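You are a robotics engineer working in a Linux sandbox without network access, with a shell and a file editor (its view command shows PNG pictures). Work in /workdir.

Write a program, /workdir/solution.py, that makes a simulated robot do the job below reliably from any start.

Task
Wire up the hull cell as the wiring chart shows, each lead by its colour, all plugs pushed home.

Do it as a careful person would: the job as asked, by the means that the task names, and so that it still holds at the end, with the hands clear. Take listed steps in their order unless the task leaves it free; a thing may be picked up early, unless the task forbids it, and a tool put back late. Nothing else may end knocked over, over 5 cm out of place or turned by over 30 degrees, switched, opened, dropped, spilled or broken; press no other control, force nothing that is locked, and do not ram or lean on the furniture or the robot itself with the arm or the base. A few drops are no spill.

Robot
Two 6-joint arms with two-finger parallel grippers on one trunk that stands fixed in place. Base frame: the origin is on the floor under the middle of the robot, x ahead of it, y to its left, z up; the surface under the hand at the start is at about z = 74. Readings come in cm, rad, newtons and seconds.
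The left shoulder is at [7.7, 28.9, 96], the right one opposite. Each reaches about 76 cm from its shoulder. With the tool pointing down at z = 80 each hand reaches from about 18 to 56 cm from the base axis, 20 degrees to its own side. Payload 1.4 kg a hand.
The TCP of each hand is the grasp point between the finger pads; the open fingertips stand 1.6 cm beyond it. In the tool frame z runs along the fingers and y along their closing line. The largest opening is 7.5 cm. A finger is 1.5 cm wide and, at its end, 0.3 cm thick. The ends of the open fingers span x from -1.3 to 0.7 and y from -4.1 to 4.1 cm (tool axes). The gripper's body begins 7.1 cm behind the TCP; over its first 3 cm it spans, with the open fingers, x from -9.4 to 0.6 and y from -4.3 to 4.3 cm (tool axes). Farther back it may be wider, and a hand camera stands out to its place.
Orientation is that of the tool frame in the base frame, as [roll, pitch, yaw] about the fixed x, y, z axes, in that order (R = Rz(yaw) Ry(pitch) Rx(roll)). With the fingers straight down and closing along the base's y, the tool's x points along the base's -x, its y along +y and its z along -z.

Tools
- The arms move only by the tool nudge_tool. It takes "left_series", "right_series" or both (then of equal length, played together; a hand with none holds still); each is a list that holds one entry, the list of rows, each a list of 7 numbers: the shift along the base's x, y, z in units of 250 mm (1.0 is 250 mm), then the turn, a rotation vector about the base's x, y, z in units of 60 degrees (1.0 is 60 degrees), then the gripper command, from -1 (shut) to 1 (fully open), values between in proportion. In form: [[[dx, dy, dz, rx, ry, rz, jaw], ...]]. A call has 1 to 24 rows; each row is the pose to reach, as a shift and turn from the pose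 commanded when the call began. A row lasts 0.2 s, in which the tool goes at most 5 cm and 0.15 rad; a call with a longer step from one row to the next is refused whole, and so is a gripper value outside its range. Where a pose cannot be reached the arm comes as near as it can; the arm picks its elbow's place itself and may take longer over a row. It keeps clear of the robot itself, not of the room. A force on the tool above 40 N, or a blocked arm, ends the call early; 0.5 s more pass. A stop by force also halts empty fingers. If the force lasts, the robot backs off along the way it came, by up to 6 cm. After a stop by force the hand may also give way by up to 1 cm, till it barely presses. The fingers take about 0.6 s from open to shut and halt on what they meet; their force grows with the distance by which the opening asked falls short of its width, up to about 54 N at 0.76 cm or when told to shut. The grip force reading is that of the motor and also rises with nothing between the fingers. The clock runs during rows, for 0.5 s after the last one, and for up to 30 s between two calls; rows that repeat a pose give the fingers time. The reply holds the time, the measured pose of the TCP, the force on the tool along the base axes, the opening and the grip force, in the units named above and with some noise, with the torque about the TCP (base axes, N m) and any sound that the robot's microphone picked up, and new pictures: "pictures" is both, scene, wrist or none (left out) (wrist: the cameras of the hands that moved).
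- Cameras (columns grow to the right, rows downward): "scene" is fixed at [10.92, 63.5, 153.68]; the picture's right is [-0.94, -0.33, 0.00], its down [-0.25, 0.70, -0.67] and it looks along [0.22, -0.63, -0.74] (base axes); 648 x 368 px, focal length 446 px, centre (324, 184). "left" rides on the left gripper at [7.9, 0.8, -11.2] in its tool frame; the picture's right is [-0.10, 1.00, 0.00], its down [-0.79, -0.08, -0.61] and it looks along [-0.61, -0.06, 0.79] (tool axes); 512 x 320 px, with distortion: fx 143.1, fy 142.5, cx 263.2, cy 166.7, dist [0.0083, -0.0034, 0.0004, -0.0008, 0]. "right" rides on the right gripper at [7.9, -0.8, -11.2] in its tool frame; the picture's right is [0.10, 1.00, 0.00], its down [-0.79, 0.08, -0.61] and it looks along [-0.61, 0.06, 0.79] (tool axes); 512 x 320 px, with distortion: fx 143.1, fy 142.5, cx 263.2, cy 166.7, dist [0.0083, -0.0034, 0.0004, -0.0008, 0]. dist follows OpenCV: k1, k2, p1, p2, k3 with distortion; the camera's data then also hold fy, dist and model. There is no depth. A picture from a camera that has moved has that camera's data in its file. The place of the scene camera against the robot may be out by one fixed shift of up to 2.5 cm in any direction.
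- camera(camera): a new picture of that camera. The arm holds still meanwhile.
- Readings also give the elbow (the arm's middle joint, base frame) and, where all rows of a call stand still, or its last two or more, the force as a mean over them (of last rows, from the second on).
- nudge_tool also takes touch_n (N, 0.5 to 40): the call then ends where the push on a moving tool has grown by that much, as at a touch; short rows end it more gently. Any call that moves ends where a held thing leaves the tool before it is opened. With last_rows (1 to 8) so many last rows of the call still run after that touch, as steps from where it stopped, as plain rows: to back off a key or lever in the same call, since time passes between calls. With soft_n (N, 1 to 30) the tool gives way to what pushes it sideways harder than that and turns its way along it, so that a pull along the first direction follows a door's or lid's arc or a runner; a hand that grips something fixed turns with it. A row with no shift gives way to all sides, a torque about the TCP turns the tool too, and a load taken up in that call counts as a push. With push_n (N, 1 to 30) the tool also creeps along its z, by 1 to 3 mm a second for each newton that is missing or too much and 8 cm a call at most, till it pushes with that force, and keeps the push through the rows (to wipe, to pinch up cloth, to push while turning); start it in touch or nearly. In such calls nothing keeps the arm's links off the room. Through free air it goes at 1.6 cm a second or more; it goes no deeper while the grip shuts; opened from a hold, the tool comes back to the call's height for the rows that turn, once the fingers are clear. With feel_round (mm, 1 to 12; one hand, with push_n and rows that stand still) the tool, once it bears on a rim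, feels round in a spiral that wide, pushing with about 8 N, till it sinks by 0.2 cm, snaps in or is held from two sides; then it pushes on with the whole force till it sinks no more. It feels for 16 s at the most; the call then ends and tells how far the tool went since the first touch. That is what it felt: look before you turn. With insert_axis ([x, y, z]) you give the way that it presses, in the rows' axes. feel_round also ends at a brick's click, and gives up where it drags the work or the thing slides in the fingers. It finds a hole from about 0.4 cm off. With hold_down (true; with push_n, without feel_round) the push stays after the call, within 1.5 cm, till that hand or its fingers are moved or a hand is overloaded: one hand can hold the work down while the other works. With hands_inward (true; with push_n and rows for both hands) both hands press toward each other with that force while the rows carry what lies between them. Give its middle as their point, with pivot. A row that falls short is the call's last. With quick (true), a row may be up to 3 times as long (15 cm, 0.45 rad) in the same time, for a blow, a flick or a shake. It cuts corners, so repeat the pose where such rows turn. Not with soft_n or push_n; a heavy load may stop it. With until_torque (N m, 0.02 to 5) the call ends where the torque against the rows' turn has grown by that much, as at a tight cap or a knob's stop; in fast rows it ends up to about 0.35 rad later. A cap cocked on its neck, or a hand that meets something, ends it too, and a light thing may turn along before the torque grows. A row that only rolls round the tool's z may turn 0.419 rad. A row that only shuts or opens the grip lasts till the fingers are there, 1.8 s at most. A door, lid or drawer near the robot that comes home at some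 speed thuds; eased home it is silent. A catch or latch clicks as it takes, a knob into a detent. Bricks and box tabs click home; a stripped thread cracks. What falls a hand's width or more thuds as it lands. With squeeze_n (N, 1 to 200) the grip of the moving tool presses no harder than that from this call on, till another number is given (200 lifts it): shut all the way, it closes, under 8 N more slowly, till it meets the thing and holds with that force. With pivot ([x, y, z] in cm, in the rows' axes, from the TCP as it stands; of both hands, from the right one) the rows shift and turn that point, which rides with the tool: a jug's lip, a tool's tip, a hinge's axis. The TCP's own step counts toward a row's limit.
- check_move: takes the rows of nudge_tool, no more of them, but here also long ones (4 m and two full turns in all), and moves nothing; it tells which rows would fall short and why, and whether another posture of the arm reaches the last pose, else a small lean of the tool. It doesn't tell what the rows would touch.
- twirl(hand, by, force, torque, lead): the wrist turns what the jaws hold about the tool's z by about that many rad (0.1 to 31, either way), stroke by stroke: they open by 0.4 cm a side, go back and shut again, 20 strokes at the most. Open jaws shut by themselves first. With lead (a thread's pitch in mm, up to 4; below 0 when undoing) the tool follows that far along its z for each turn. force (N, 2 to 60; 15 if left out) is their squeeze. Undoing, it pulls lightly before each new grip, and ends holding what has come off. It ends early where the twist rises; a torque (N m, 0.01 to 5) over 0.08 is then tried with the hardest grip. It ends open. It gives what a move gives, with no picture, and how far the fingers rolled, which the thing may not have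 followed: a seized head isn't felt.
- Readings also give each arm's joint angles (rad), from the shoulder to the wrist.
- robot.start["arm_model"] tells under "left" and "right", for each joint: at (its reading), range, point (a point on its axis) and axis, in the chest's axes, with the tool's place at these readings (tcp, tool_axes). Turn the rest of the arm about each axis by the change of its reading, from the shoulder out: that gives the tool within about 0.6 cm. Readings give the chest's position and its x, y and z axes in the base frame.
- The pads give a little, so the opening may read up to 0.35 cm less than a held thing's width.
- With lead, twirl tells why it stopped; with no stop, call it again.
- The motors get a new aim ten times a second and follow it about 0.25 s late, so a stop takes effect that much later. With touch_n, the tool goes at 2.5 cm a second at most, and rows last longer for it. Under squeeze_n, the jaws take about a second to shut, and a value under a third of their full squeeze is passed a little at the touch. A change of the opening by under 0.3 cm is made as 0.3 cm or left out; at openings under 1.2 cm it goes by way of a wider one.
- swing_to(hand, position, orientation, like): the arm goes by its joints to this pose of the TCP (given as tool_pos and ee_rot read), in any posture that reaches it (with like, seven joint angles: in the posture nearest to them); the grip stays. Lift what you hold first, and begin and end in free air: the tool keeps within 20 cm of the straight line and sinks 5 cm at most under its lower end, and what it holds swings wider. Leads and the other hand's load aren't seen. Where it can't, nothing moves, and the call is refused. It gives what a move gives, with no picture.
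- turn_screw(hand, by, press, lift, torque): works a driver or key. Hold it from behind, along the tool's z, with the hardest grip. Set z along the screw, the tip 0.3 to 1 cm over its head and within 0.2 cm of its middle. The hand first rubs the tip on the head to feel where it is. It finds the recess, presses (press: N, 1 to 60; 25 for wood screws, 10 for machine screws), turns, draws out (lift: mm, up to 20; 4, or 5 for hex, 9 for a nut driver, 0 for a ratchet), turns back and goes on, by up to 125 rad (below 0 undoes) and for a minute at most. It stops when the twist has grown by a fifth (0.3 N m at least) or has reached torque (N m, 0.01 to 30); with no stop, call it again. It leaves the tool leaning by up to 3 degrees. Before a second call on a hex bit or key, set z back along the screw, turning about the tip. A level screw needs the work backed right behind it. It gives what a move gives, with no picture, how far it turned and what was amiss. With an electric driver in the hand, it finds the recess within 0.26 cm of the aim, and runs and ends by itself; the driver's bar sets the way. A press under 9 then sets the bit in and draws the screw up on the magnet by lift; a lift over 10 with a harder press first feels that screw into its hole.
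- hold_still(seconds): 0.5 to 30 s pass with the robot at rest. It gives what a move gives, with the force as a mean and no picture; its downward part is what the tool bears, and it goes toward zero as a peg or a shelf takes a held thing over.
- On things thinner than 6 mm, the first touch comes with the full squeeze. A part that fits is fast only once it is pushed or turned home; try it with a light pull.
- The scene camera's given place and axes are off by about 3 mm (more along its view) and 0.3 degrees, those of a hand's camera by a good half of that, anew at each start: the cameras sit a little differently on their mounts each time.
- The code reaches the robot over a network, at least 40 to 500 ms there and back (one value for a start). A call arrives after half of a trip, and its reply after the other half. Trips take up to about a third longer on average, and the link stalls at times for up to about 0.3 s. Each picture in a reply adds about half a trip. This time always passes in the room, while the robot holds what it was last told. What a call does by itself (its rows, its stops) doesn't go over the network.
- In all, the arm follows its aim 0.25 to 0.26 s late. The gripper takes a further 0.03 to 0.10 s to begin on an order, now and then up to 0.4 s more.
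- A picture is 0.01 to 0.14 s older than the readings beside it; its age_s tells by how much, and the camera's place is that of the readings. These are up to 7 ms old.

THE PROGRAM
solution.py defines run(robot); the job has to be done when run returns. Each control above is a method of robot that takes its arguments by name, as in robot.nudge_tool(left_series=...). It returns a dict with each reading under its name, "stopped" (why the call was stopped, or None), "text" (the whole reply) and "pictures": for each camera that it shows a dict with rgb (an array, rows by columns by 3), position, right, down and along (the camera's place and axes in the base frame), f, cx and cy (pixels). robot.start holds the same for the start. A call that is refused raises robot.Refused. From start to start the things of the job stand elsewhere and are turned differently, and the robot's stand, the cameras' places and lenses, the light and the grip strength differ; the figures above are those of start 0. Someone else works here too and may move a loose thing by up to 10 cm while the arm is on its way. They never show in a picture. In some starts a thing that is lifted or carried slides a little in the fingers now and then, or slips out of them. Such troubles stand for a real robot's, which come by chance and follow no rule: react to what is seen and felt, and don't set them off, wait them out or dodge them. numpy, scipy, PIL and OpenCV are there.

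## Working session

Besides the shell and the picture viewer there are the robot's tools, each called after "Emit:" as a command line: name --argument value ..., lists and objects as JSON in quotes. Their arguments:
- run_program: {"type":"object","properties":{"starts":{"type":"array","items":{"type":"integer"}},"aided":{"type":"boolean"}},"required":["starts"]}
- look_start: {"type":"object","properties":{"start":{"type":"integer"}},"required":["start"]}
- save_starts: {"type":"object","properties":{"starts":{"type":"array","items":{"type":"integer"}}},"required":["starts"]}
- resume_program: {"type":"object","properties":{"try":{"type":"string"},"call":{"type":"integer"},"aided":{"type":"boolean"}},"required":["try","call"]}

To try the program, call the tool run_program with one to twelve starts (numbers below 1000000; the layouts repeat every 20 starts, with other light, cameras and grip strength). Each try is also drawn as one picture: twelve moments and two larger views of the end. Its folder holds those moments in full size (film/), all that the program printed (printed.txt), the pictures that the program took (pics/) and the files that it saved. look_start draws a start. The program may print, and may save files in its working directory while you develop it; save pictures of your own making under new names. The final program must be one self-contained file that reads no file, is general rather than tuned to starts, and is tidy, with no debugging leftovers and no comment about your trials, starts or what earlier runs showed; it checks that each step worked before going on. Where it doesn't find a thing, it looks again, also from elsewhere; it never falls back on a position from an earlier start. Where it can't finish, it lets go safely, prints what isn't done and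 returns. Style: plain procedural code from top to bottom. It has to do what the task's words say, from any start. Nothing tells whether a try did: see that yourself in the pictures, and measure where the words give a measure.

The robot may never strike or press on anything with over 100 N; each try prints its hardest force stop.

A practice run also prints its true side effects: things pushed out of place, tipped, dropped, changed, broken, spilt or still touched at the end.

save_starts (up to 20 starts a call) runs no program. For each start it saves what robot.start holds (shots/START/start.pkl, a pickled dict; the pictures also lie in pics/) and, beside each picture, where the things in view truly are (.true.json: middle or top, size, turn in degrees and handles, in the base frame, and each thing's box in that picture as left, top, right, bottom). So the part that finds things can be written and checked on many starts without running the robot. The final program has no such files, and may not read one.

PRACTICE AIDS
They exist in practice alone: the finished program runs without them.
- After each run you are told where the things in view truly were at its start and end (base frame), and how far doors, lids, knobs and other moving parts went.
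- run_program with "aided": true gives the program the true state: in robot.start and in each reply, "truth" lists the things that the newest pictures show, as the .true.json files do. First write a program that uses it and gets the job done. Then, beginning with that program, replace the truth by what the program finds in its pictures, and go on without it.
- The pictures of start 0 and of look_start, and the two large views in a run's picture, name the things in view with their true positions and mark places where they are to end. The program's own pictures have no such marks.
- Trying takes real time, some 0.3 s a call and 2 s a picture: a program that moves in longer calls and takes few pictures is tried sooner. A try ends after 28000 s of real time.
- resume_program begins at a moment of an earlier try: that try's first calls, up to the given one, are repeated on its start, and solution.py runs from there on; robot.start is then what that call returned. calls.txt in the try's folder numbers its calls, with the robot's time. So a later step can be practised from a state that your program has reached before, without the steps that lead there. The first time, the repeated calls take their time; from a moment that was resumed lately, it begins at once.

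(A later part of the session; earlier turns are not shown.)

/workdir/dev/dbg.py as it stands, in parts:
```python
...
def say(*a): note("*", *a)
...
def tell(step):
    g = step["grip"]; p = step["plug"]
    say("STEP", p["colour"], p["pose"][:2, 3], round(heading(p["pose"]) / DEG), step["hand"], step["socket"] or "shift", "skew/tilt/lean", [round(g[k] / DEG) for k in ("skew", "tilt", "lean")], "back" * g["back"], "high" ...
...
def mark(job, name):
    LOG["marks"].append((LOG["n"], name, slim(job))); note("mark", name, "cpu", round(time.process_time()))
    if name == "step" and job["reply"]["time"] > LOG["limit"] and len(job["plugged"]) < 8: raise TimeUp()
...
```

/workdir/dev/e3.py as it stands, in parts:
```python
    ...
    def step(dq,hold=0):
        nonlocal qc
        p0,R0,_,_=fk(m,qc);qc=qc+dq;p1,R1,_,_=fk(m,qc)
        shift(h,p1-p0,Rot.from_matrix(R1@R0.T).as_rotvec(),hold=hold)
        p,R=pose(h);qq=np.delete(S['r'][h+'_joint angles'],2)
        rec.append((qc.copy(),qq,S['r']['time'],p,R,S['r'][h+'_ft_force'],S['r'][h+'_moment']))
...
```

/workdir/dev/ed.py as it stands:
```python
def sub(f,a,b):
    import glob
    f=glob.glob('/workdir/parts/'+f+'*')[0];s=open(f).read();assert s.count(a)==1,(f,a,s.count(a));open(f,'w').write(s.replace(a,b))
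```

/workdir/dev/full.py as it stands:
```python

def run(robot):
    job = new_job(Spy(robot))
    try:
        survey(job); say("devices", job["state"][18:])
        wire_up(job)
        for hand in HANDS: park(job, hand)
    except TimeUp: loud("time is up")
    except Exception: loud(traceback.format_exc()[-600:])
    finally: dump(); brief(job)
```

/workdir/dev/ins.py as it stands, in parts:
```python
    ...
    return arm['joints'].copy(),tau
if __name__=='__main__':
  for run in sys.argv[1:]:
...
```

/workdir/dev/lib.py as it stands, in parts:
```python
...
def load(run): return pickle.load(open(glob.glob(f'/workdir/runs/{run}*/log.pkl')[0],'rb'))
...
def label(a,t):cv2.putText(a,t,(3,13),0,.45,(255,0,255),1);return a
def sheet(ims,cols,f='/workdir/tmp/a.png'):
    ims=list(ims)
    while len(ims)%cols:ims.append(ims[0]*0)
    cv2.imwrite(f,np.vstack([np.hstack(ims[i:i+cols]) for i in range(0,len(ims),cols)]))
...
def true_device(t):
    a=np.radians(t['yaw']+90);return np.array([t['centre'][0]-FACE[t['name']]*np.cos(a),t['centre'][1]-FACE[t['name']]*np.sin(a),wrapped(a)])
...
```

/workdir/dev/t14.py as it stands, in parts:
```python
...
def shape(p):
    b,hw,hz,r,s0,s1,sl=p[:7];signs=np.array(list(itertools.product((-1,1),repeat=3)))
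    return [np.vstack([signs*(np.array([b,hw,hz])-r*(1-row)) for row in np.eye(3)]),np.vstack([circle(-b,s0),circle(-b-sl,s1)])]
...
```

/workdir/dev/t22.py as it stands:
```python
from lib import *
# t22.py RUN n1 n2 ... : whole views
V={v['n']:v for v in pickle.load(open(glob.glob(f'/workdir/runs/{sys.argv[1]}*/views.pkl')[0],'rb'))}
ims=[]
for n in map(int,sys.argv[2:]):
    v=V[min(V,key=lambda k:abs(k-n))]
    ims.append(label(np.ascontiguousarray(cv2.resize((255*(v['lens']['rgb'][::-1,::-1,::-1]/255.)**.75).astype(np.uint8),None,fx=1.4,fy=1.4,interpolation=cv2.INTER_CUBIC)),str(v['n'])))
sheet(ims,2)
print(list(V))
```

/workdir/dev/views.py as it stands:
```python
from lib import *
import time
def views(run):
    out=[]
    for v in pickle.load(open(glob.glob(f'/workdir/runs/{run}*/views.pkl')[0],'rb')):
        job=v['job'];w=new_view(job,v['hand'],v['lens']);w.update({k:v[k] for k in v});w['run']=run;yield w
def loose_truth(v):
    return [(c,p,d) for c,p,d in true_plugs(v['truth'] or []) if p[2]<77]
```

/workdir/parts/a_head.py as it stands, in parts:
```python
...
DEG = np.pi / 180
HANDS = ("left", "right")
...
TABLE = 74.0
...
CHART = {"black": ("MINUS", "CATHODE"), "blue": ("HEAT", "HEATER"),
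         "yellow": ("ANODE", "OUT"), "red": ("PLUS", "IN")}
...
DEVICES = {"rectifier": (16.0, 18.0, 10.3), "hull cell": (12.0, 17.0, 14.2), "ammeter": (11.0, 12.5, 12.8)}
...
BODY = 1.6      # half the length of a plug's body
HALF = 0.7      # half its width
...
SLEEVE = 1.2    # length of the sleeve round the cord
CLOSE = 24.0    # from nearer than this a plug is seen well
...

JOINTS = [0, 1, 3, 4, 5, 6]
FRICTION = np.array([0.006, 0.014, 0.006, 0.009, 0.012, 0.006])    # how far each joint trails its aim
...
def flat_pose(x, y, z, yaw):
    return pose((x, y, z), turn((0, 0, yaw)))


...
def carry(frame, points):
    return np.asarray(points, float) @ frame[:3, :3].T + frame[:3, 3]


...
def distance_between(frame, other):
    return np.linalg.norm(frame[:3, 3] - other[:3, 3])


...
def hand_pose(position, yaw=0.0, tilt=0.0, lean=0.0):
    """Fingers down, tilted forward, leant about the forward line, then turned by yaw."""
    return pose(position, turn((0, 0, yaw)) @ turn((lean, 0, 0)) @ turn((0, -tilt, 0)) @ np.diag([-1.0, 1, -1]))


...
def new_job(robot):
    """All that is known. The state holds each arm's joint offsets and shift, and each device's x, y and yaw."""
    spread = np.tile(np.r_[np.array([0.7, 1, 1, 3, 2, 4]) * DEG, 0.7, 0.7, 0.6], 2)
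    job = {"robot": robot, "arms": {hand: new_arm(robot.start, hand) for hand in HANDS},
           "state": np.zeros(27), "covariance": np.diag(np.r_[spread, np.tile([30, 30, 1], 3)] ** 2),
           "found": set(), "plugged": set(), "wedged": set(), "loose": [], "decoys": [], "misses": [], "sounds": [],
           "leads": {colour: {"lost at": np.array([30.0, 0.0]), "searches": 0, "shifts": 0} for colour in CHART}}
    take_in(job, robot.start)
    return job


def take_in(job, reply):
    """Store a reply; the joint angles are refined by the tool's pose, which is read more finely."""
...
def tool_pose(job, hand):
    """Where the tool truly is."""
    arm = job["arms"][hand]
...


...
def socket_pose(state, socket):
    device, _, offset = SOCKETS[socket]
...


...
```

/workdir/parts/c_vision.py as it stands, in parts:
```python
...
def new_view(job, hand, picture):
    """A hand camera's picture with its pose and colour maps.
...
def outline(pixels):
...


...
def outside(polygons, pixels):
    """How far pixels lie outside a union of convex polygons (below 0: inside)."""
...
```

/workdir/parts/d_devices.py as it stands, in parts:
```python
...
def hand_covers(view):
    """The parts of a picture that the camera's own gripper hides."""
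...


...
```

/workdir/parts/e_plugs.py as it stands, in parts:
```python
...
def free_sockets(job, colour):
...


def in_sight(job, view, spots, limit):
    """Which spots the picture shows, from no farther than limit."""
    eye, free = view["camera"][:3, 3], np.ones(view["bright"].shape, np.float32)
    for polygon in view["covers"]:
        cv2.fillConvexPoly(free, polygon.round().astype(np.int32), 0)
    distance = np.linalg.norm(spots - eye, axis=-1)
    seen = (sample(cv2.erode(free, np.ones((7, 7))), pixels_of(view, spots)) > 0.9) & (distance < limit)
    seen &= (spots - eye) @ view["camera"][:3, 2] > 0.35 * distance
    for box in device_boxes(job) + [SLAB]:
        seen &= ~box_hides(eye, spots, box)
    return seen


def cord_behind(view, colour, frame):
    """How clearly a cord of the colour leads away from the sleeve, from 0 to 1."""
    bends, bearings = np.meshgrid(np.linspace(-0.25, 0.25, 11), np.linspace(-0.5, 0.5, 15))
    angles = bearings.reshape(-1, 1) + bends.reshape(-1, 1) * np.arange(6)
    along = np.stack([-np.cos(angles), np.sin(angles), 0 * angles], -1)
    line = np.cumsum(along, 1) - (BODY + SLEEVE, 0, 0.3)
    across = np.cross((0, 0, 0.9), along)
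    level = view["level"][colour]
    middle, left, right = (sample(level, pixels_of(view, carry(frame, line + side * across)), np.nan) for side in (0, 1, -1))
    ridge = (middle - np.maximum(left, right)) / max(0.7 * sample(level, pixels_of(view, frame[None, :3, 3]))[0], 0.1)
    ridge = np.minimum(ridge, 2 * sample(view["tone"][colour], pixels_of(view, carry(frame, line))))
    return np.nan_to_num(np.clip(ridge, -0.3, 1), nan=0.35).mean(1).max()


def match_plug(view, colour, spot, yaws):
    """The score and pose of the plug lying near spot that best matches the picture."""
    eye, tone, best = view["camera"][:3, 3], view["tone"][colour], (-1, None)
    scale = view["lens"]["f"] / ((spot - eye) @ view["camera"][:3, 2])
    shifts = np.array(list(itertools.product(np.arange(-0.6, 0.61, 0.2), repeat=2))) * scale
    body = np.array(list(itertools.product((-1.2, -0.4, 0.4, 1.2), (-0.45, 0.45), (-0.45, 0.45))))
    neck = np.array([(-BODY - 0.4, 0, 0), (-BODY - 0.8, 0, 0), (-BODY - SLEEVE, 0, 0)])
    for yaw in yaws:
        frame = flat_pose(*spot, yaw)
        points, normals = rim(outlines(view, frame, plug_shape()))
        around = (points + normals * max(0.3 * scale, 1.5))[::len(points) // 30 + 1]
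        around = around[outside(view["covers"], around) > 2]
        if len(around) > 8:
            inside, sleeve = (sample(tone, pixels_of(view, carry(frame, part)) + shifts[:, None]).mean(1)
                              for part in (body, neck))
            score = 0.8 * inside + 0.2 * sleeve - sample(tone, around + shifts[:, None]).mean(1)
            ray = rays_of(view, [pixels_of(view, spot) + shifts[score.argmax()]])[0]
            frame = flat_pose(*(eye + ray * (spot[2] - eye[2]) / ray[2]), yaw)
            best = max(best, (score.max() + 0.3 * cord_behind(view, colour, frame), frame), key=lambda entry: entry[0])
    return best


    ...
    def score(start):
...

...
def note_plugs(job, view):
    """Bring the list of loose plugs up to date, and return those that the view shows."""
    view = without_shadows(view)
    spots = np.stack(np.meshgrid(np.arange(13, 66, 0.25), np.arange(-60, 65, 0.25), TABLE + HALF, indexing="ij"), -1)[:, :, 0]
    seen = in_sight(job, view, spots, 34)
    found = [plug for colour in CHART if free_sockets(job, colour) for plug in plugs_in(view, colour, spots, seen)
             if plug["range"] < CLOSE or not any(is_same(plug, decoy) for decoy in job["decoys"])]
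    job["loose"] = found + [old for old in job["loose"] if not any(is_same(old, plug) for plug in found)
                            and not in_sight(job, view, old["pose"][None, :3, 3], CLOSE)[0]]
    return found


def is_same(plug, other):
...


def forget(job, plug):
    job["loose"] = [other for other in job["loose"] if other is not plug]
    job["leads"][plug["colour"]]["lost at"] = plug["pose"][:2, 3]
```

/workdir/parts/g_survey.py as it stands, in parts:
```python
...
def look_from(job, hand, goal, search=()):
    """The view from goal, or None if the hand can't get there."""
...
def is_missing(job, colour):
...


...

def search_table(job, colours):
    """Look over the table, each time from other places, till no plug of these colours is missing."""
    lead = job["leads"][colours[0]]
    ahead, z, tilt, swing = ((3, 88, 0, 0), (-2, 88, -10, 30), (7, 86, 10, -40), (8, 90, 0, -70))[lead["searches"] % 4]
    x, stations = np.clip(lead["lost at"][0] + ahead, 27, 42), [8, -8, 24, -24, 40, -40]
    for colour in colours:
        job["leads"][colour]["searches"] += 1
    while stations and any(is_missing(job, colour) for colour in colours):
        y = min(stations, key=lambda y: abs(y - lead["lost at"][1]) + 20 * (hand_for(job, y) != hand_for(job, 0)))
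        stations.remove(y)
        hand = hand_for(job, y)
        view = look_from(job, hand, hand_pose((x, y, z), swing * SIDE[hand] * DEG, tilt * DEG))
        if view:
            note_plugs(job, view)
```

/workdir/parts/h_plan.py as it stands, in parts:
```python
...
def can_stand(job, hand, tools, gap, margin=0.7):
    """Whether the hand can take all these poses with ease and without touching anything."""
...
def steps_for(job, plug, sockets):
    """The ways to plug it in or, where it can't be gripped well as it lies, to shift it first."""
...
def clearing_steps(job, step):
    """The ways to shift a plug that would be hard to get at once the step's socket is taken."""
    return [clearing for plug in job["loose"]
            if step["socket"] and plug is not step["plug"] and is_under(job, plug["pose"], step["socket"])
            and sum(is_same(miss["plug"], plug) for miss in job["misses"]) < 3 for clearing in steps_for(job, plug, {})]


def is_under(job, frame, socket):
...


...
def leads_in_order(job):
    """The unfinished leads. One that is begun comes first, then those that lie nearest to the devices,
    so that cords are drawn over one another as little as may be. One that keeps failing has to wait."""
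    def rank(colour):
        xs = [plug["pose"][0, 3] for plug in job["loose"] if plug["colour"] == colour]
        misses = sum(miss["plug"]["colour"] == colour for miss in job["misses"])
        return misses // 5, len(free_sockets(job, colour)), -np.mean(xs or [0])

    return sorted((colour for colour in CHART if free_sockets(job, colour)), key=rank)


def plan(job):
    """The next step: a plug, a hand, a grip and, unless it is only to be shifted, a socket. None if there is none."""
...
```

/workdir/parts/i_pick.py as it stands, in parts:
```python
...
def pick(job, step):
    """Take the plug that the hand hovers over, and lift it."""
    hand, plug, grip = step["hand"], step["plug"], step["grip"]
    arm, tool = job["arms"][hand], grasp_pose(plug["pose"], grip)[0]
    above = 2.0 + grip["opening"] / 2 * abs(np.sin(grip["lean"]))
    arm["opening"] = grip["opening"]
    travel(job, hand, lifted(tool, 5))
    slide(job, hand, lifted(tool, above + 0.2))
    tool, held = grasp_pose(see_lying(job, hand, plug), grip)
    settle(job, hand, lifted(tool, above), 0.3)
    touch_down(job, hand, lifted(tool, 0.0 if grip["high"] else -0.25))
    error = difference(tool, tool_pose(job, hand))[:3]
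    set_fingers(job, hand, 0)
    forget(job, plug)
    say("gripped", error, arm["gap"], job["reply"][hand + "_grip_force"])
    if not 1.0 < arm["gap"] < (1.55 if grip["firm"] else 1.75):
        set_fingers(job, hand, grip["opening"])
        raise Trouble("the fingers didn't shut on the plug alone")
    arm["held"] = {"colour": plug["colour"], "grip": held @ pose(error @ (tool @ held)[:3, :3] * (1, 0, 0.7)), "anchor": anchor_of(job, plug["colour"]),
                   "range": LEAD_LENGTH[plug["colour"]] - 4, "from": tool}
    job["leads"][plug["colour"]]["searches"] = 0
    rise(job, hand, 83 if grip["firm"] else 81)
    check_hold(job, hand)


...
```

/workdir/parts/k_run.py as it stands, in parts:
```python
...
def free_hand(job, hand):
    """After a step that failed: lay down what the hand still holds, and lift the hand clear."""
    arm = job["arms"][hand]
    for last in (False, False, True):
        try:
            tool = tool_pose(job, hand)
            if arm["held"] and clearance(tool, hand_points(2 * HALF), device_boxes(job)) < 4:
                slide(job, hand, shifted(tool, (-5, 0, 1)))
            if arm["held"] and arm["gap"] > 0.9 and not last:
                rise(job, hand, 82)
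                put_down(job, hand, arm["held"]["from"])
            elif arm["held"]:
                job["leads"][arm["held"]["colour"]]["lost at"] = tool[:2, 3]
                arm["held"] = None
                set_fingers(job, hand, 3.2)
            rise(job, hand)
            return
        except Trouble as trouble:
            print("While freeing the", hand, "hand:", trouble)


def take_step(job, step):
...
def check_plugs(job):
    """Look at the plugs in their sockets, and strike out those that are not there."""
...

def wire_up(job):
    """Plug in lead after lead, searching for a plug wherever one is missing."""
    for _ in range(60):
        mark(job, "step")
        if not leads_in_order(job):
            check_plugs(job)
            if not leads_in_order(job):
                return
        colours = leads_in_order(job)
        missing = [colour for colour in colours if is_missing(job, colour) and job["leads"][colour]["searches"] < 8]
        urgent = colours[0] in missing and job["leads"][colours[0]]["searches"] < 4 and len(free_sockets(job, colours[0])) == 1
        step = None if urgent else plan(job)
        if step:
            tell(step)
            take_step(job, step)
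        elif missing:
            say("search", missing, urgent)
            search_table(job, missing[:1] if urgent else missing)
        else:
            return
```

Emit:
resume_program --try "027_start10" --call 31 --aided true

```text
start 10: the program ran to its end; ended at 142 s after 70 calls; force stops 0; side effects: none; picture: runs/031_start10/film.png
truly, at the start (base frame, cm): red lead middle [33.7, 8.1, 74.3]; red plug middle [34.7, 35.8, 74.7], turned 37.0 degrees; red plug middle [32.7, -19.5, 74.7], turned 94.0 degrees; yellow lead middle [35.3, 0.1, 74.4]; yellow plug middle [31.5, 19.4, 74.7], turned -115.0 degrees; yellow plug middle [37.0, -19.5, 74.7], turned 43.0 degrees; black lead middle [49.6, 10.4, 74.3]; black plug middle [44.9, 33.6, 74.7], turned 81.0 degrees; black plug middle [54.1, -12.9, 74.7], turned 90.0 degrees; blue lead middle [44.8, -1.1, 74.3]; blue plug middle [45.5, 22.6, 74.7], turned 92.0 degrees; blue plug middle [44.3, -24.7, 74.7], turned 92.0 degrees; hull cell middle [57.6, 1.9, 81.1], turned -80.0 degrees; rectifier middle [61.5, 22.9, 79.1], turned -84.0 degrees; green specimen middle [43.5, 46.0, 75.2], turned 58.0 degrees; ammeter middle [63.5, -16.0, 80.4], turned -92.0 degrees
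truly, at the end (base frame, cm): red lead middle [33.7, 8.1, 74.3]; red plug middle [34.7, 35.8, 74.7], turned 37.0 degrees; red plug middle [32.7, -19.5, 74.7], turned 94.0 degrees; yellow lead middle [35.3, 0.1, 74.4]; yellow plug middle [31.5, 19.4, 74.7], turned -115.0 degrees; yellow plug middle [37.0, -19.5, 74.7], turned 43.0 degrees; black lead middle [49.6, 10.4, 74.3]; black plug middle [44.9, 33.6, 74.7], turned 81.0 degrees; black plug middle [54.1, -12.9, 74.7], turned 90.0 degrees; blue lead middle [44.8, -1.1, 74.3]; blue plug middle [45.5, 22.6, 74.7], turned 92.0 degrees; blue plug middle [44.3, -24.7, 74.7], turned 92.0 degrees; hull cell middle [57.6, 1.9, 81.1], turned -80.0 degrees; ammeter middle [63.5, -16.0, 80.4], turned -92.0 degrees; green specimen middle [43.5, 46.0, 75.2], turned 58.0 degrees; black specimen middle [43.5, 52.0, 75.2], turned -90.0 degrees
36,10 l [ 0.13  2.43 -0.2 ] [-2.  4.  2.]   0.1 -0.0(0.01)   0.1 -0.0(0.01)
42,-17 l [1.09 0.76 0.63] [-11.  15.  -2.]  -0.1 -7.7(0.14)   0.1 -0.0(0.01)
36,0 l [0.37 1.98 0.12] [ 3. -4. -0.]  -0.1  0.0(0.00)  -0.1 -0.0(0.00)
36,-12 l [1.01 0.86 0.91] [-7. 12. -2.]  -1.0 -2.5(0.27)   0.1 -0.1(0.01)
42,24 l [0.42 1.84 0.77] [-7.  2. -0.]   0.0 -0.1(0.01)   0.1 -0.1(0.01)
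40,12 l [ 0.24  2.4  -0.35] [-0. -1.  5.]   0.2  0.1(0.01)   0.0  0.1(0.01)
50,45 l [0.9  0.99 1.11] [-12.  -4.  -4.]   1.8 -1.7(0.18)   0.1 -0.0(0.01)
40,12 l [ 0.24  2.41 -0.36] [-3.  2.  0.]  -0.0 -0.0(0.01)  -0.1 -0.0(0.02)
33,-21 there is no clear way
40,-12 r [ 0.33  2.32 -0.22] [ 0. -2. -0.]  -0.4 -0.1(0.01)   0.0 -0.0(0.00)
33,21 there is no clear way
40,-12 r [ 0.34  2.31 -0.23] [-0. -0.  3.]  -0.0  0.1(0.02)  -0.0  0.1(0.01)
42,17 there is no clear way
```

```bash
cd /workdir/dev; python - <<'E'
from ed import sub
sub('f','''        count = int(max(np.linalg.norm(step[:3]) / 4.5, np.linalg.norm(step[3:]) / 0.135)) + 1
''','''        count = int(max(np.linalg.norm(step[:3]) / 4.5, np.linalg.norm(step[3:]) / 0.135,
                        abs(aim[2] - last[2]) / (0.03 + 0.04 * aim[2] ** 2))) + 1    # a stretched arm swings easily
''')
sub('f','''    view = new_view(job, hand, job["robot"].camera''','''    if job["arms"][hand]["joints"][2] < 1.3:
        take_in(job, job["robot"].hold_still(seconds=0.8))
    view = new_view(job, hand, job["robot"].camera''')
E
cat > t30.py <<'E'
from views import *
last=None
for v in views(sys.argv[1]):
    t=[p[:2].round(0).tolist() for c,p,d in loose_truth(v) if c==sys.argv[2]]
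    if t!=last and t:print(v['n'],t);last=t
E
python t30.py 027_start10 black | head -20; ls ../runs/027_start10/film; python - <<'E'
import cv2,numpy as np
I=[cv2.imread('/workdir/shots/%d/pics/000_scene.png'%i) for i in (10,3)]
cv2.imwrite('/workdir/tmp/a.png',np.hstack(I))
E
```

```text
3 [[45.0, 34.0], [54.0, -13.0]]
25 [[54.0, -13.0]]
27 [[45.0, 34.0], [54.0, -13.0]]
39 [[54.0, -13.0]]
42 [[45.0, 34.0], [54.0, -13.0]]
47 [[54.0, -13.0]]
50 [[45.0, 34.0], [54.0, -13.0]]
92 [[54.0, -13.0]]
97 [[45.0, 34.0], [54.0, -13.0]]
132 [[54.0, -11.0]]
135 [[44.0, 25.0], [54.0, -11.0]]
138 [[44.0, 30.0], [52.0, -8.0]]
141 [[48.0, 27.0], [52.0, -8.0]]
157 [[52.0, -8.0]]
318 [[47.0, -2.0]]
389 [[49.0, -2.0]]
412 [[50.0, -2.0]]
502 [[45.0, 6.0]]
00_0s.png
01_36s.png
02_74s.png
03_133s.png
04_195s.png
05_278s.png
06_388s.png
07_538s.png
08_704s.png
09_870s.png
10_1022s.png
11_1165s.png
```

View /workdir/tmp/a.png

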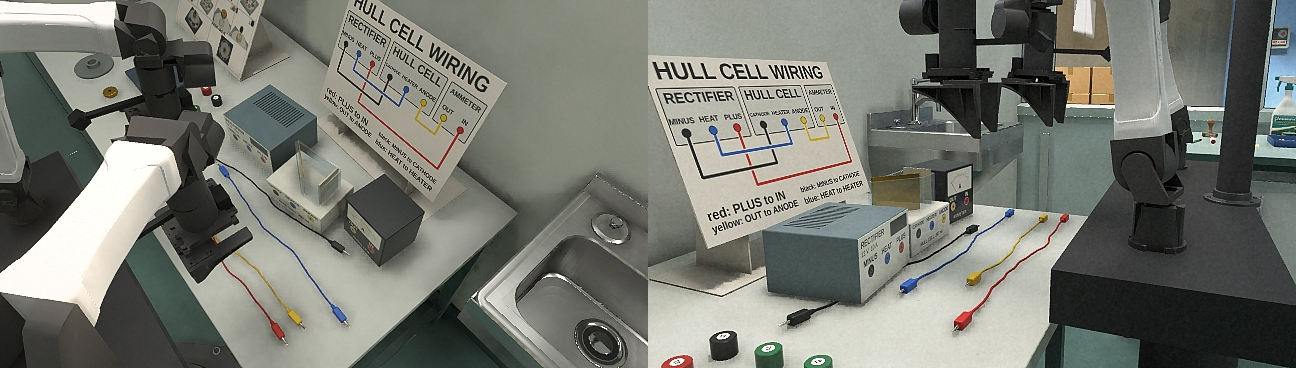

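```bash
cd /workdir/dev; grep -E '\* STEP|TROUBLE' ../runs/027_start7/notes.txt | cut -c1-110 | awk 'NR<=26'; python t22.py 027_start7 39 315 319 402 404 473 >/dev/null; python - <<'E'
import cv2
a=cv2.imread('/workdir/tmp/a.png');cv2.imwrite('/workdir/tmp/a.png',cv2.resize(a,None,fx=.85,fy=.85,interpolation=cv2.INTER_AREA))
E
```

```text
[44] * STEP black [ 41.57 -25.82] -100 right CATHODE skew/tilt/lean [25, 46, 0]   clutter 0.00 cost 1.00 share
[47] * STEP black [ 41.53 -26.17] -99 right CATHODE skew/tilt/lean [25, 46, 0]   clutter 0.00 cost 1.00 share 
[116] * TROUBLE the plug won't go in
[124] * STEP black [ 42.03 -26.68] -76 left CATHODE skew/tilt/lean [0, 46, 15]   clutter 0.00 cost 1.50 share 
[128] * STEP black [ 42.38 -26.96] -76 left CATHODE skew/tilt/lean [0, 46, 15]   clutter 0.00 cost 1.50 share 
[163] * STEP black [50.8  17.96] 35 left MINUS skew/tilt/lean [0, 46, -15]   clutter 0.22 cost 2.62 share 0.87
[165] * STEP black [50.85 17.87] 35 left MINUS skew/tilt/lean [-12, 46, -15]   clutter 0.48 cost 4.15 share 0.
[201] * TROUBLE the arm was stopped: stopped in row 8 (left hand): the arm was blocked; the commanded pose is 
[208] * STEP blue [50.52 30.47] 84 left shift skew/tilt/lean [0, -15, -15]   clutter 0.04 cost 4.56 share 0.96
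[210] * STEP blue [50.54 30.37] 83 left shift skew/tilt/lean [0, 20, 15] back  clutter 0.00 cost 4.50 share 0.
[227] * STEP black [49.04 19.59] 9 left MINUS skew/tilt/lean [0, 46, 0]   clutter 0.00 cost 1.50 share 0.98 r 
[229] * STEP black [49.16 19.56] 10 left MINUS skew/tilt/lean [0, 46, 0]   clutter 0.00 cost 1.50 share 0.98 r
[255] * TROUBLE the arm was stopped: stopped in row 2 (left hand): the force on the tool passed its limit at 4
[263] * STEP black [49.01 19.61] 7 left MINUS skew/tilt/lean [0, 46, 0]   clutter 0.00 cost 3.00 share 0.96 r 
[265] * STEP black [49.04 19.61] 7 left MINUS skew/tilt/lean [0, 46, 0]   clutter 0.00 cost 3.00 share 0.99 r 
[289] * STEP blue [42.66 30.62] 81 left HEAT skew/tilt/lean [0, 46, 0]   clutter 0.00 cost 0.00 share 0.93 r 2
[291] * STEP blue [42.63 30.47] 81 left HEAT skew/tilt/lean [0, 46, 0]   clutter 0.06 cost 0.32 share 0.91 r 2
[322] * STEP blue [ 49.01 -12.46] -49 right HEATER skew/tilt/lean [0, 46, 0]   clutter 0.04 cost 1.08 share 0.
[324] * STEP blue [ 49.25 -12.94] -50 right HEATER skew/tilt/lean [0, 46, 0]   clutter 0.00 cost 0.02 share 0.
[351] * STEP yellow [36.64 14.  ] 72 right ANODE skew/tilt/lean [0, 46, 0]   clutter 0.00 cost 0.00 share 0.95
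[353] * STEP yellow [38.89 14.05] 71 right ANODE skew/tilt/lean [0, 46, 0]   clutter 1 cost 5.00 share 0.85 r 
[359] * TROUBLE the arm was stopped: stopped in row 1 (right hand): the force on the tool passed its limit at 
[360] * STEP yellow [ 34.42 -24.73] -88 right OUT skew/tilt/lean [25, 46, 0]   clutter 0.15 cost 4.15 share 0.
[363] * STEP yellow [ 34.73 -23.85] -89 right OUT skew/tilt/lean [25, 46, 0]   clutter 0.00 cost 1.00 share 0.
[400] * STEP yellow [38.23 13.2 ] 77 right ANODE skew/tilt/lean [-12, 46, 0]   clutter 0.67 cost 6.15 share 0.
[440] * STEP red [35.82 34.35] 83 left PLUS skew/tilt/lean [0, 46, 0]   clutter 0.00 cost 0.41 share 0.94 r 30
```

View /workdir/tmp/a.png

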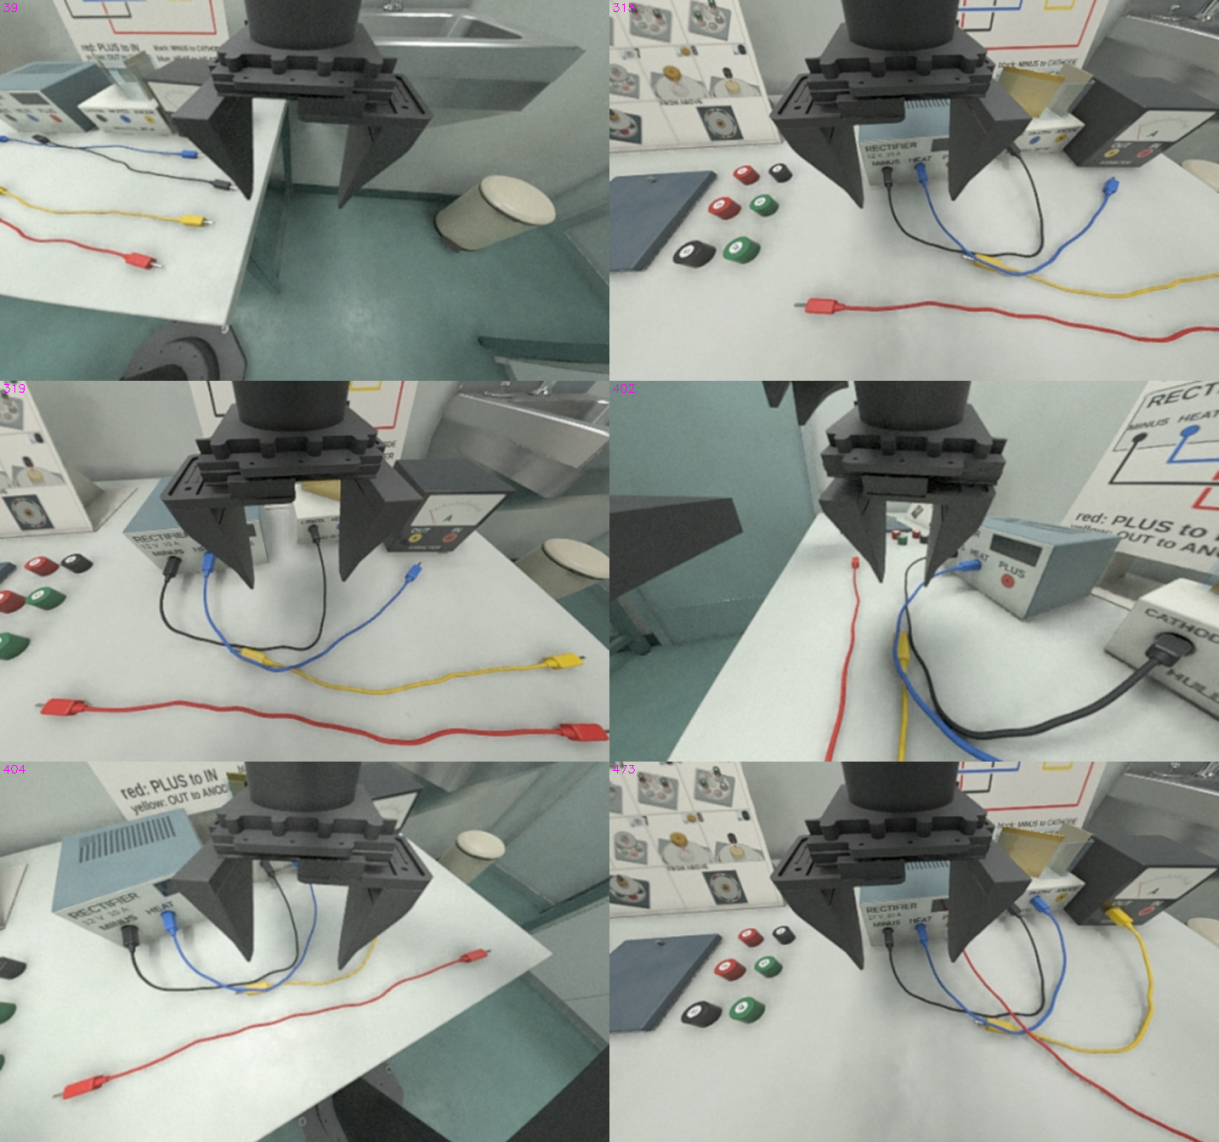

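```bash
cd /workdir/dev; cat > t31.py <<'E'
from lib import *
ims=[]
COL={'black':(0,0,0),'blue':(255,80,0),'yellow':(0,190,220),'red':(0,0,255)}
def plan_pic(L,upto,name):
    im=np.full((200,400,3),255,np.uint8);P=lambda p:(int(220-4*p[1]),int(270-4*p[0]))
    last={};first={}
    for a,kw,r in L[:upto]:
        for t in r.get('truth') or []:
            if 'lead' in t['name'] or t['name'] in DEVICES:last[t['name']]=t;first.setdefault(t['name'],t)
    for k,t in last.items():
        if k in DEVICES:
            f=flat_pose(*true_device(t)[:2],0,true_device(t)[2]);d,w,h=DEVICES[k]
            cv2.polylines(im,[np.array([P(p) for p in carry(f,[(0,-w/2,0),(0,w/2,0),(d,w/2,0),(d,-w/2,0)])])],True,(90,90,90),1)
        else:
            c=COL[k.split()[0]];cv2.polylines(im,[np.array([P(p) for p in t['corners']])],False,c,2,cv2.LINE_AA)
            cv2.polylines(im,[np.array([P(p) for p in first[k]['corners']])],False,tuple(int(255-(255-x)*.3) for x in c),1,cv2.LINE_AA)
    for x in (20,30,40,50):cv2.putText(im,str(x),(0,P((x,0))[1]),0,.3,(0,150,0))
    for y in (-30,-20,-10,0,10,20,30,40):cv2.putText(im,str(y),(P((0,y))[0]-6,197),0,.3,(0,150,0))
    return label(im,name)
if __name__=='__main__':
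    for run in sys.argv[1:]:
        run,_,n=run.partition(':');L=load(run);ims.append(plan_pic(L,int(n or len(L)),run))
    sheet(ims,3)
E
python - <<'E'
from lib import *
t=[t for t in load('027_start7')[400][2]['truth'] if 'lead' in t['name']][0];print(t)
E
python t31.py 027_start7 027_start3:250 027_start10:420 027_start2 024_start6 024_start14
```

```text
{'name': 'red lead', 'centre': [32.5, 7.1, 74.3], 'corners': [[29.2, -17.7, 74.7], [36.1, 31.9, 74.7], [36.1, 31.9, 74.7], [29.2, -17.7, 74.7]], 'top_z': 74.7}
```

View /workdir/tmp/a.png

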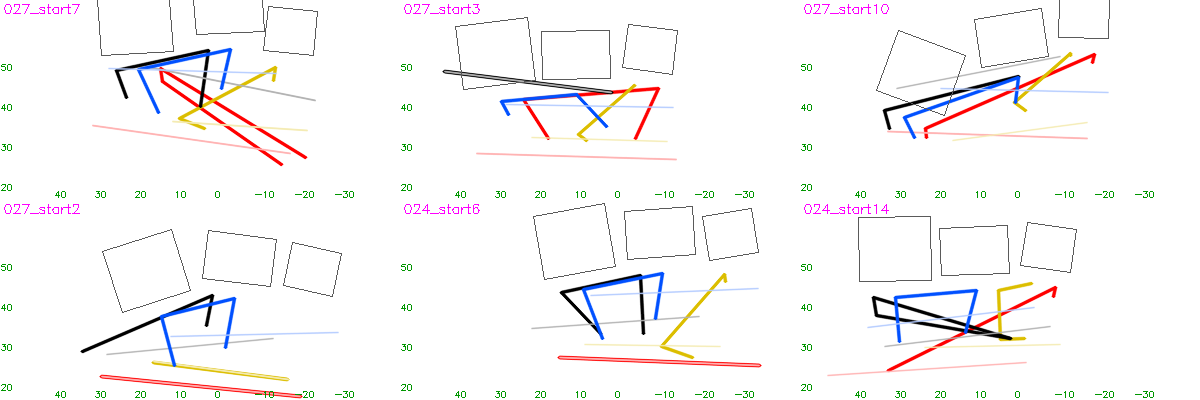

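```bash
cd /workdir/dev; python - <<'E'
from ed import sub
import re
# --- state
sub('a','''JOINTS = [0, 1''','''GROUND = np.stack(np.meshgrid(np.arange(18, 60, 2), np.arange(-44, 56, 2), TABLE + HALF), -1).reshape(-1, 3)

JOINTS = [0, 1''')
sub('a','''"misses": [], "sounds": [],
           "leads": {colour: {"lost at": np.array([30.0, 0.0]), "searches": 0, "shifts": 0} for colour in CHART}}''',
'''"misses": [], "sounds": [],
           "stations": [], "order": list(CHART),
           "leads": {colour: {"chance": np.exp(-(((GROUND[:, :2] - (38, 5)) / (18, 42)) ** 4).sum(1)),
                              "lost at": None, "looks": 0, "shifts": 0} for colour in CHART}}''')
# --- detection
sub('e','''np.ones(view["bright"].shape, np.float32)''','''np.ones(view["lens"]["rgb"].shape[:2], np.float32)''')
sub('e','''    bends, bearings = np.meshgrid(np.linspace(-0.25, 0.25, 11), np.linspace(-0.5, 0.5, 15))
    angles = bearings.reshape(-1, 1) + bends.reshape(-1, 1) * np.arange(6)
    along = np.stack([-np.cos(angles), np.sin(angles), 0 * angles], -1)
    line = np.cumsum(along, 1) - (BODY + SLEEVE, 0, 0.3)
''','''    bends = np.stack(np.meshgrid(np.linspace(-0.6, 0.6, 9), *[np.linspace(-0.6, 0.6, 7)] * 2), -1).reshape(-1, 3)
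    angles = np.cumsum(bends[:, [0, 1, 1, 2, 2]], 1)
    along = np.stack([-np.cos(angles), np.sin(angles), 0 * angles], -1)
    line = 0.8 * np.cumsum(along, 1) - (BODY + SLEEVE, 0, 0.3)
''')
sub('e','''    eye, tone, best = view["camera"][:3, 3], view["tone"][colour], (-1, None)
''','''    eye, tone, matches = view["camera"][:3, 3], view["tone"][colour], []
''')
sub('e','''            frame = flat_pose(*(eye + ray * (spot[2] - eye[2]) / ray[2]), yaw)
            best = max(best, (score.max() + 0.3 * cord_behind(view, colour, frame), frame), key=lambda entry: entry[0])
    return best
''','''            matches.append((score.max(), flat_pose(*(eye + ray * (spot[2] - eye[2]) / ray[2]), yaw)))
    matches = sorted(matches, key=lambda match: -match[0])[:8]
    return max([(score + 0.3 * cord_behind(view, colour, frame), frame) for score, frame in matches],
               key=lambda match: match[0], default=(-1, None))
''')
sub('e','''             if plug["range"] < CLOSE or not any(is_same(plug, decoy) for decoy in job["decoys"])]
''','''             if plug["range"] < CLOSE or sum(is_same(plug, decoy) for decoy in job["decoys"]) < 2]
    for lead in job["leads"].values():
        lead["chance"] = lead["chance"] * (1 - 0.8 * in_sight(job, view, GROUND, 30))
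''')
sub('e','''    job["loose"] = found + [old for old in job["loose"] if not any(is_same(old, plug) for plug in found)
                            and not in_sight(job, view, old["pose"][None, :3, 3], CLOSE)[0]]
    return found
''','''    job["loose"] = [old for old in job["loose"] if not any(is_same(old, plug) for plug in found)]
    for old in job["loose"]:
        if in_sight(job, view, old["pose"][None, :3, 3], CLOSE)[0]:
            forget(job, old)
    job["loose"] = found + job["loose"]
    return found
''')
sub('e','''def forget(job, plug):
    job["loose"] = [other for other in job["loose"] if other is not plug]
    job["leads"][plug["colour"]]["lost at"] = plug["pose"][:2, 3]
''','''def expect_plug(job, colour, spot):
    """Note that a plug is to be looked for near spot."""
    chance = 1 / (1 + ((GROUND - spot)[:, :2] ** 2).sum(1) / 7 ** 2) ** 2
    job["leads"][colour].update({"lost at": spot, "chance": chance})


def forget(job, plug):
    job["loose"] = [other for other in job["loose"] if other is not plug]
    expect_plug(job, plug["colour"], plug["pose"][:3, 3])
''')
s=open('/workdir/parts/g_survey.py').read()
s=s[:s.index('def search_table')]+'''def search(job, colours):
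    """Look from where most is to be seen of the ground on which a plug of these colours may lie."""
    chance = sum(job["leads"][colour]["chance"] / job["leads"][colour]["chance"].sum() for colour in colours)
    view, options = {"lens": job["robot"].start["pictures"]["left"], "gap": 7.5}, []
    for station in itertools.product(range(28, 47, 6), range(-32, 49, 8), (0, 45, -45, 85, -85)):
        tool = hand_pose((*station[:2], 85), station[2] * DEG)
        view.update(tool=tool, camera=tool @ job["arms"]["left"]["mount"])
        gain = chance[in_sight(job, dict(view, covers=hand_covers(view)), GROUND, 30)].sum()
        gain /= 1 + job["stations"][-12:].count(station)
        options += [(gain / (50 + distance_between(tool, tool_pose(job, hand))), station, hand, tool) for hand in HANDS]
    for colour in colours:
        job["leads"][colour]["looks"] += 1
    options = (option for option in sorted(options, key=lambda option: -option[0])
               if can_stand(job, option[2], [option[3]], 7.5, 3))
    for _, station, hand, tool in itertools.islice(options, 4):
        job["stations"].append(station)
        view = look_from(job, hand, tool)
        if view:
            note_plugs(job, view)
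            return


'''
open('/workdir/parts/g_survey.py','w').write(s)
sub('i','''    job["leads"][plug["colour"]]["searches"] = 0
''','''    job["leads"][plug["colour"]]["looks"] = 0
''')
sub('i','''    job["leads"][arm["held"]["colour"]]["lost at"] = tool[:2, 3]
''','''    expect_plug(job, arm["held"]["colour"], tool[:3, 3])
''')
sub('k','''                job["leads"][arm["held"]["colour"]]["lost at"] = tool[:2, 3]
''','''                expect_plug(job, arm["held"]["colour"], tool[:3, 3])
''')
s=open('/workdir/parts/k_run.py').read()
s=s[:s.index('def wire_up')]+'''def take_stock(job):
    """Find all plugs. The leads that lie nearest to the devices are to come first,
    so that cords are drawn over one another as little as may be."""
    for _ in range(18):
        missing = [colour for colour in CHART if is_missing(job, colour)]
        if missing:
            search(job, missing)
    job["order"].sort(key=lambda colour: -np.mean([plug["pose"][0, 3] for plug in job["loose"] if plug["colour"] == colour] or [50]))
    for lead in job["leads"].values():
        lead["looks"] = 0
    say("stock", job["order"], len(job["stations"]), [(p["colour"], p["pose"][:2, 3].round().tolist()) for p in job["loose"]])


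def wire_up(job):
    """Plug in lead after lead, searching for a plug wherever one is missing."""
    for _ in range(200):
        mark(job, "step")
        if not leads_in_order(job):
            check_plugs(job)
            if not leads_in_order(job):
                return
        colours = leads_in_order(job)
        missing = [colour for colour in colours if is_missing(job, colour) and job["leads"][colour]["looks"] < 20]
        urgent = colours[0] in missing and job["leads"][colours[0]]["looks"] < 8
        step = None if urgent else plan(job)
        if step:
            tell(step)
            take_step(job, step)
        elif missing:
            say("search", missing, urgent)
            search(job, missing[:1] if urgent else missing)
        else:
            return


'''
open('/workdir/parts/k_run.py','w').write(s)
sub('h','''    """The unfinished leads. One that is begun comes first, then those that lie nearest to the devices,
    so that cords are drawn over one another as little as may be. One that keeps failing has to wait."""
    def rank(colour):
        xs = [plug["pose"][0, 3] for plug in job["loose"] if plug["colour"] == colour]
        misses = sum(miss["plug"]["colour"] == colour for miss in job["misses"])
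        return misses // 5, len(free_sockets(job, colour)), -np.mean(xs or [0])

    return sorted((colour for colour in CHART if free_sockets(job, colour)), key=rank)
''','''    """The unfinished leads. One that is begun comes first; one that keeps failing has to wait."""
    def rank(colour):
        return sum(miss["plug"]["colour"] == colour for miss in job["misses"]) // 5, len(free_sockets(job, colour))

    return sorted((colour for colour in job["order"] if free_sockets(job, colour)), key=rank)
''')
sub('h','''    """The ways to shift a plug that would be hard to get at once the step's socket is taken."""
    return [clearing for plug in job["loose"]
            if step["socket"] and plug is not step["plug"] and is_under(job, plug["pose"], step["socket"])
            and sum(is_same(miss["plug"], plug) for miss in job["misses"]) < 3 for clearing in steps_for(job, plug, {})]
''','''    """The ways to shift a plug that would lie under the step's socket or be buried by the lead's loop."""
    colour, steps = step["plug"]["colour"], []
    for plug in job["loose"] if step["socket"] else []:
        buried = plug["colour"] != colour and loop_gap(job, colour, plug["pose"]) < 3.5
        tries = sum(is_same(miss["plug"], plug) for miss in job["misses"]) + job["leads"][plug["colour"]]["shifts"]
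        if plug is not step["plug"] and (buried or is_under(job, plug["pose"], step["socket"])) and tries < 4:
            steps += steps_for(job, plug, {})
    return steps


def loop_gap(job, colour, frame):
    """How far a plug lies outside the ground that the lead's loop takes up once it is plugged in."""
    corners = np.array([carry(socket_pose(job["state"], socket), [(0, 0, 0), (-14, 0, 0), (-20, 0, 0)])
                        for socket in CHART[colour]])[..., :2]
    return outside([outline(np.vstack([corners[:, 0], corners[:, 1], corners[:, 2].mean(0)]))], frame[:2, 3])
''')
E
sed -n '/^def place_for/,/^def leads_in_order/p' ../parts/h_plan.py | head -3; cat t17.py t18.py; sed -i 's/survey(job); say("devices", job\["state"\]\[18:\])/survey(job); say("devices", job["state"][18:]); take_stock(job)/' full.py
```

```text
def place_for(job, step):
    """The tool's pose for laying the plug on a clear spot, if possible one where it can be gripped firmly."""
    hand, plug, grip = step["hand"], step["plug"], step["grip"]
from lib import *
def truth_job(st):
    job=job_of(shot(st));T=things(st)
    for t in T:
        if t['name'] in FACE:job['state'][device_part(t['name'])]=true_device(t);job['found'].add(t['name'])
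    plugs=[{'colour':c,'pose':flat_pose(p[0],p[1],74.7,np.arctan2(d[1],d[0]))} for c,p,d in true_plugs(T)]
    return job,plugs

if __name__=='__main__':
  for st in range(20):
    job,plugs=truth_job(st);s=''
    for so in SOCKETS:
        s+=' '+so[:3]+':'
        for h in HANDS:
            best=None
            for roll in (0,20,-20):
                Q=[joints_for(job,h,seated_pose(job,so)@pose(p,turn((roll*DEG,0,0)))@inverse(GRIP),None,0.1) for p in ((-6.4,0,0),(-2.1,0,-2),(1,0,0))]
                if all(q is not None for q in Q) and Q[2][2]>0.7: best=roll;break
            s+='' if best is None else h[0].upper() if best==0 else h[0]
    s+=' |'
    for p in sorted(plugs,key=lambda p:(p['colour'],-p['pose'][1,3])):
        s+=' '+p['colour'][:3]+('<' if heading(p['pose'])>0 else '>')
        for h in HANDS:
            for k,opts in enumerate(([(0,0)],[(a,0) for a in(12,-12,25,-25)],[(a,l) for a in(0,12,-12,25,-25) for l in (15,-15)])):
                ok=False
                for a,l in opts:
                    g=grasp_pose(p['pose']@flat_pose(0,0,0,a*DEG),46*DEG,l*DEG,3.5,1.8);G=[g,shifted(g,(0,0,8))]
                    Q=[joints_for(job,h,x,None,0.08) for x in G]
                    if all(q is not None and q[2]>0.3 for q in Q) and min(clearance(x,hand_points(3.5),device_boxes(job)+[SLAB]) for x in G)>0.8:ok=True;break
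                if ok:s+=h[0].upper()+str(k);break
    print(st,s)
import time
from t17 import *
for st in (map(int,sys.argv[1:]) if sys.argv[1:] else range(20)):
    job,plugs=truth_job(st);t0=time.time()
    v=new_view(job,'left',shot(st)['pictures']['left']);v['covers']=[];v['tone']={k:a*0 for k,a in v['tone'].items()}
    job['loose']=[dict(p,share=1,view=v) for p in plugs];s=''
    while job['loose'] and len(s)<400:
        step=plan(job)
        if step is None:s+=' STUCK';break
        p=step['plug'];g=step['grip'];job['loose']=[q for q in job['loose'] if q is not p]
        s+=' %s%s%s'%(p['colour'][:3],'<' if p['pose'][1,0]>0 else '>',step['hand'][0].upper())+(str([round(g[k]/DEG) for k in ('skew','tilt','lean')]).replace(' ','') if g['cost']>1.1 or not g['firm'] else 's' if g['cost'] else '')
        if step['socket']:job['plugged'].add(step['socket']);s+=':'+step['socket'][:3]
        else:
            job['leads'][p['colour']]['shifts']+=1
            try:f=place_for(job,step)@grasp_pose(p['pose'],g)[1]
            except Trouble:s+=' NOPLACE';job['misses'].append(step);job['loose'].append(p);continue
            job['loose'].append(dict(p,pose=flat_pose(*f[:3,3],heading(f))));s+='->%.0f,%.0f,%.0f'%(*f[:2,3],heading(f)/DEG)
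    print(st,s,'%.0fs'%(time.time()-t0))
```

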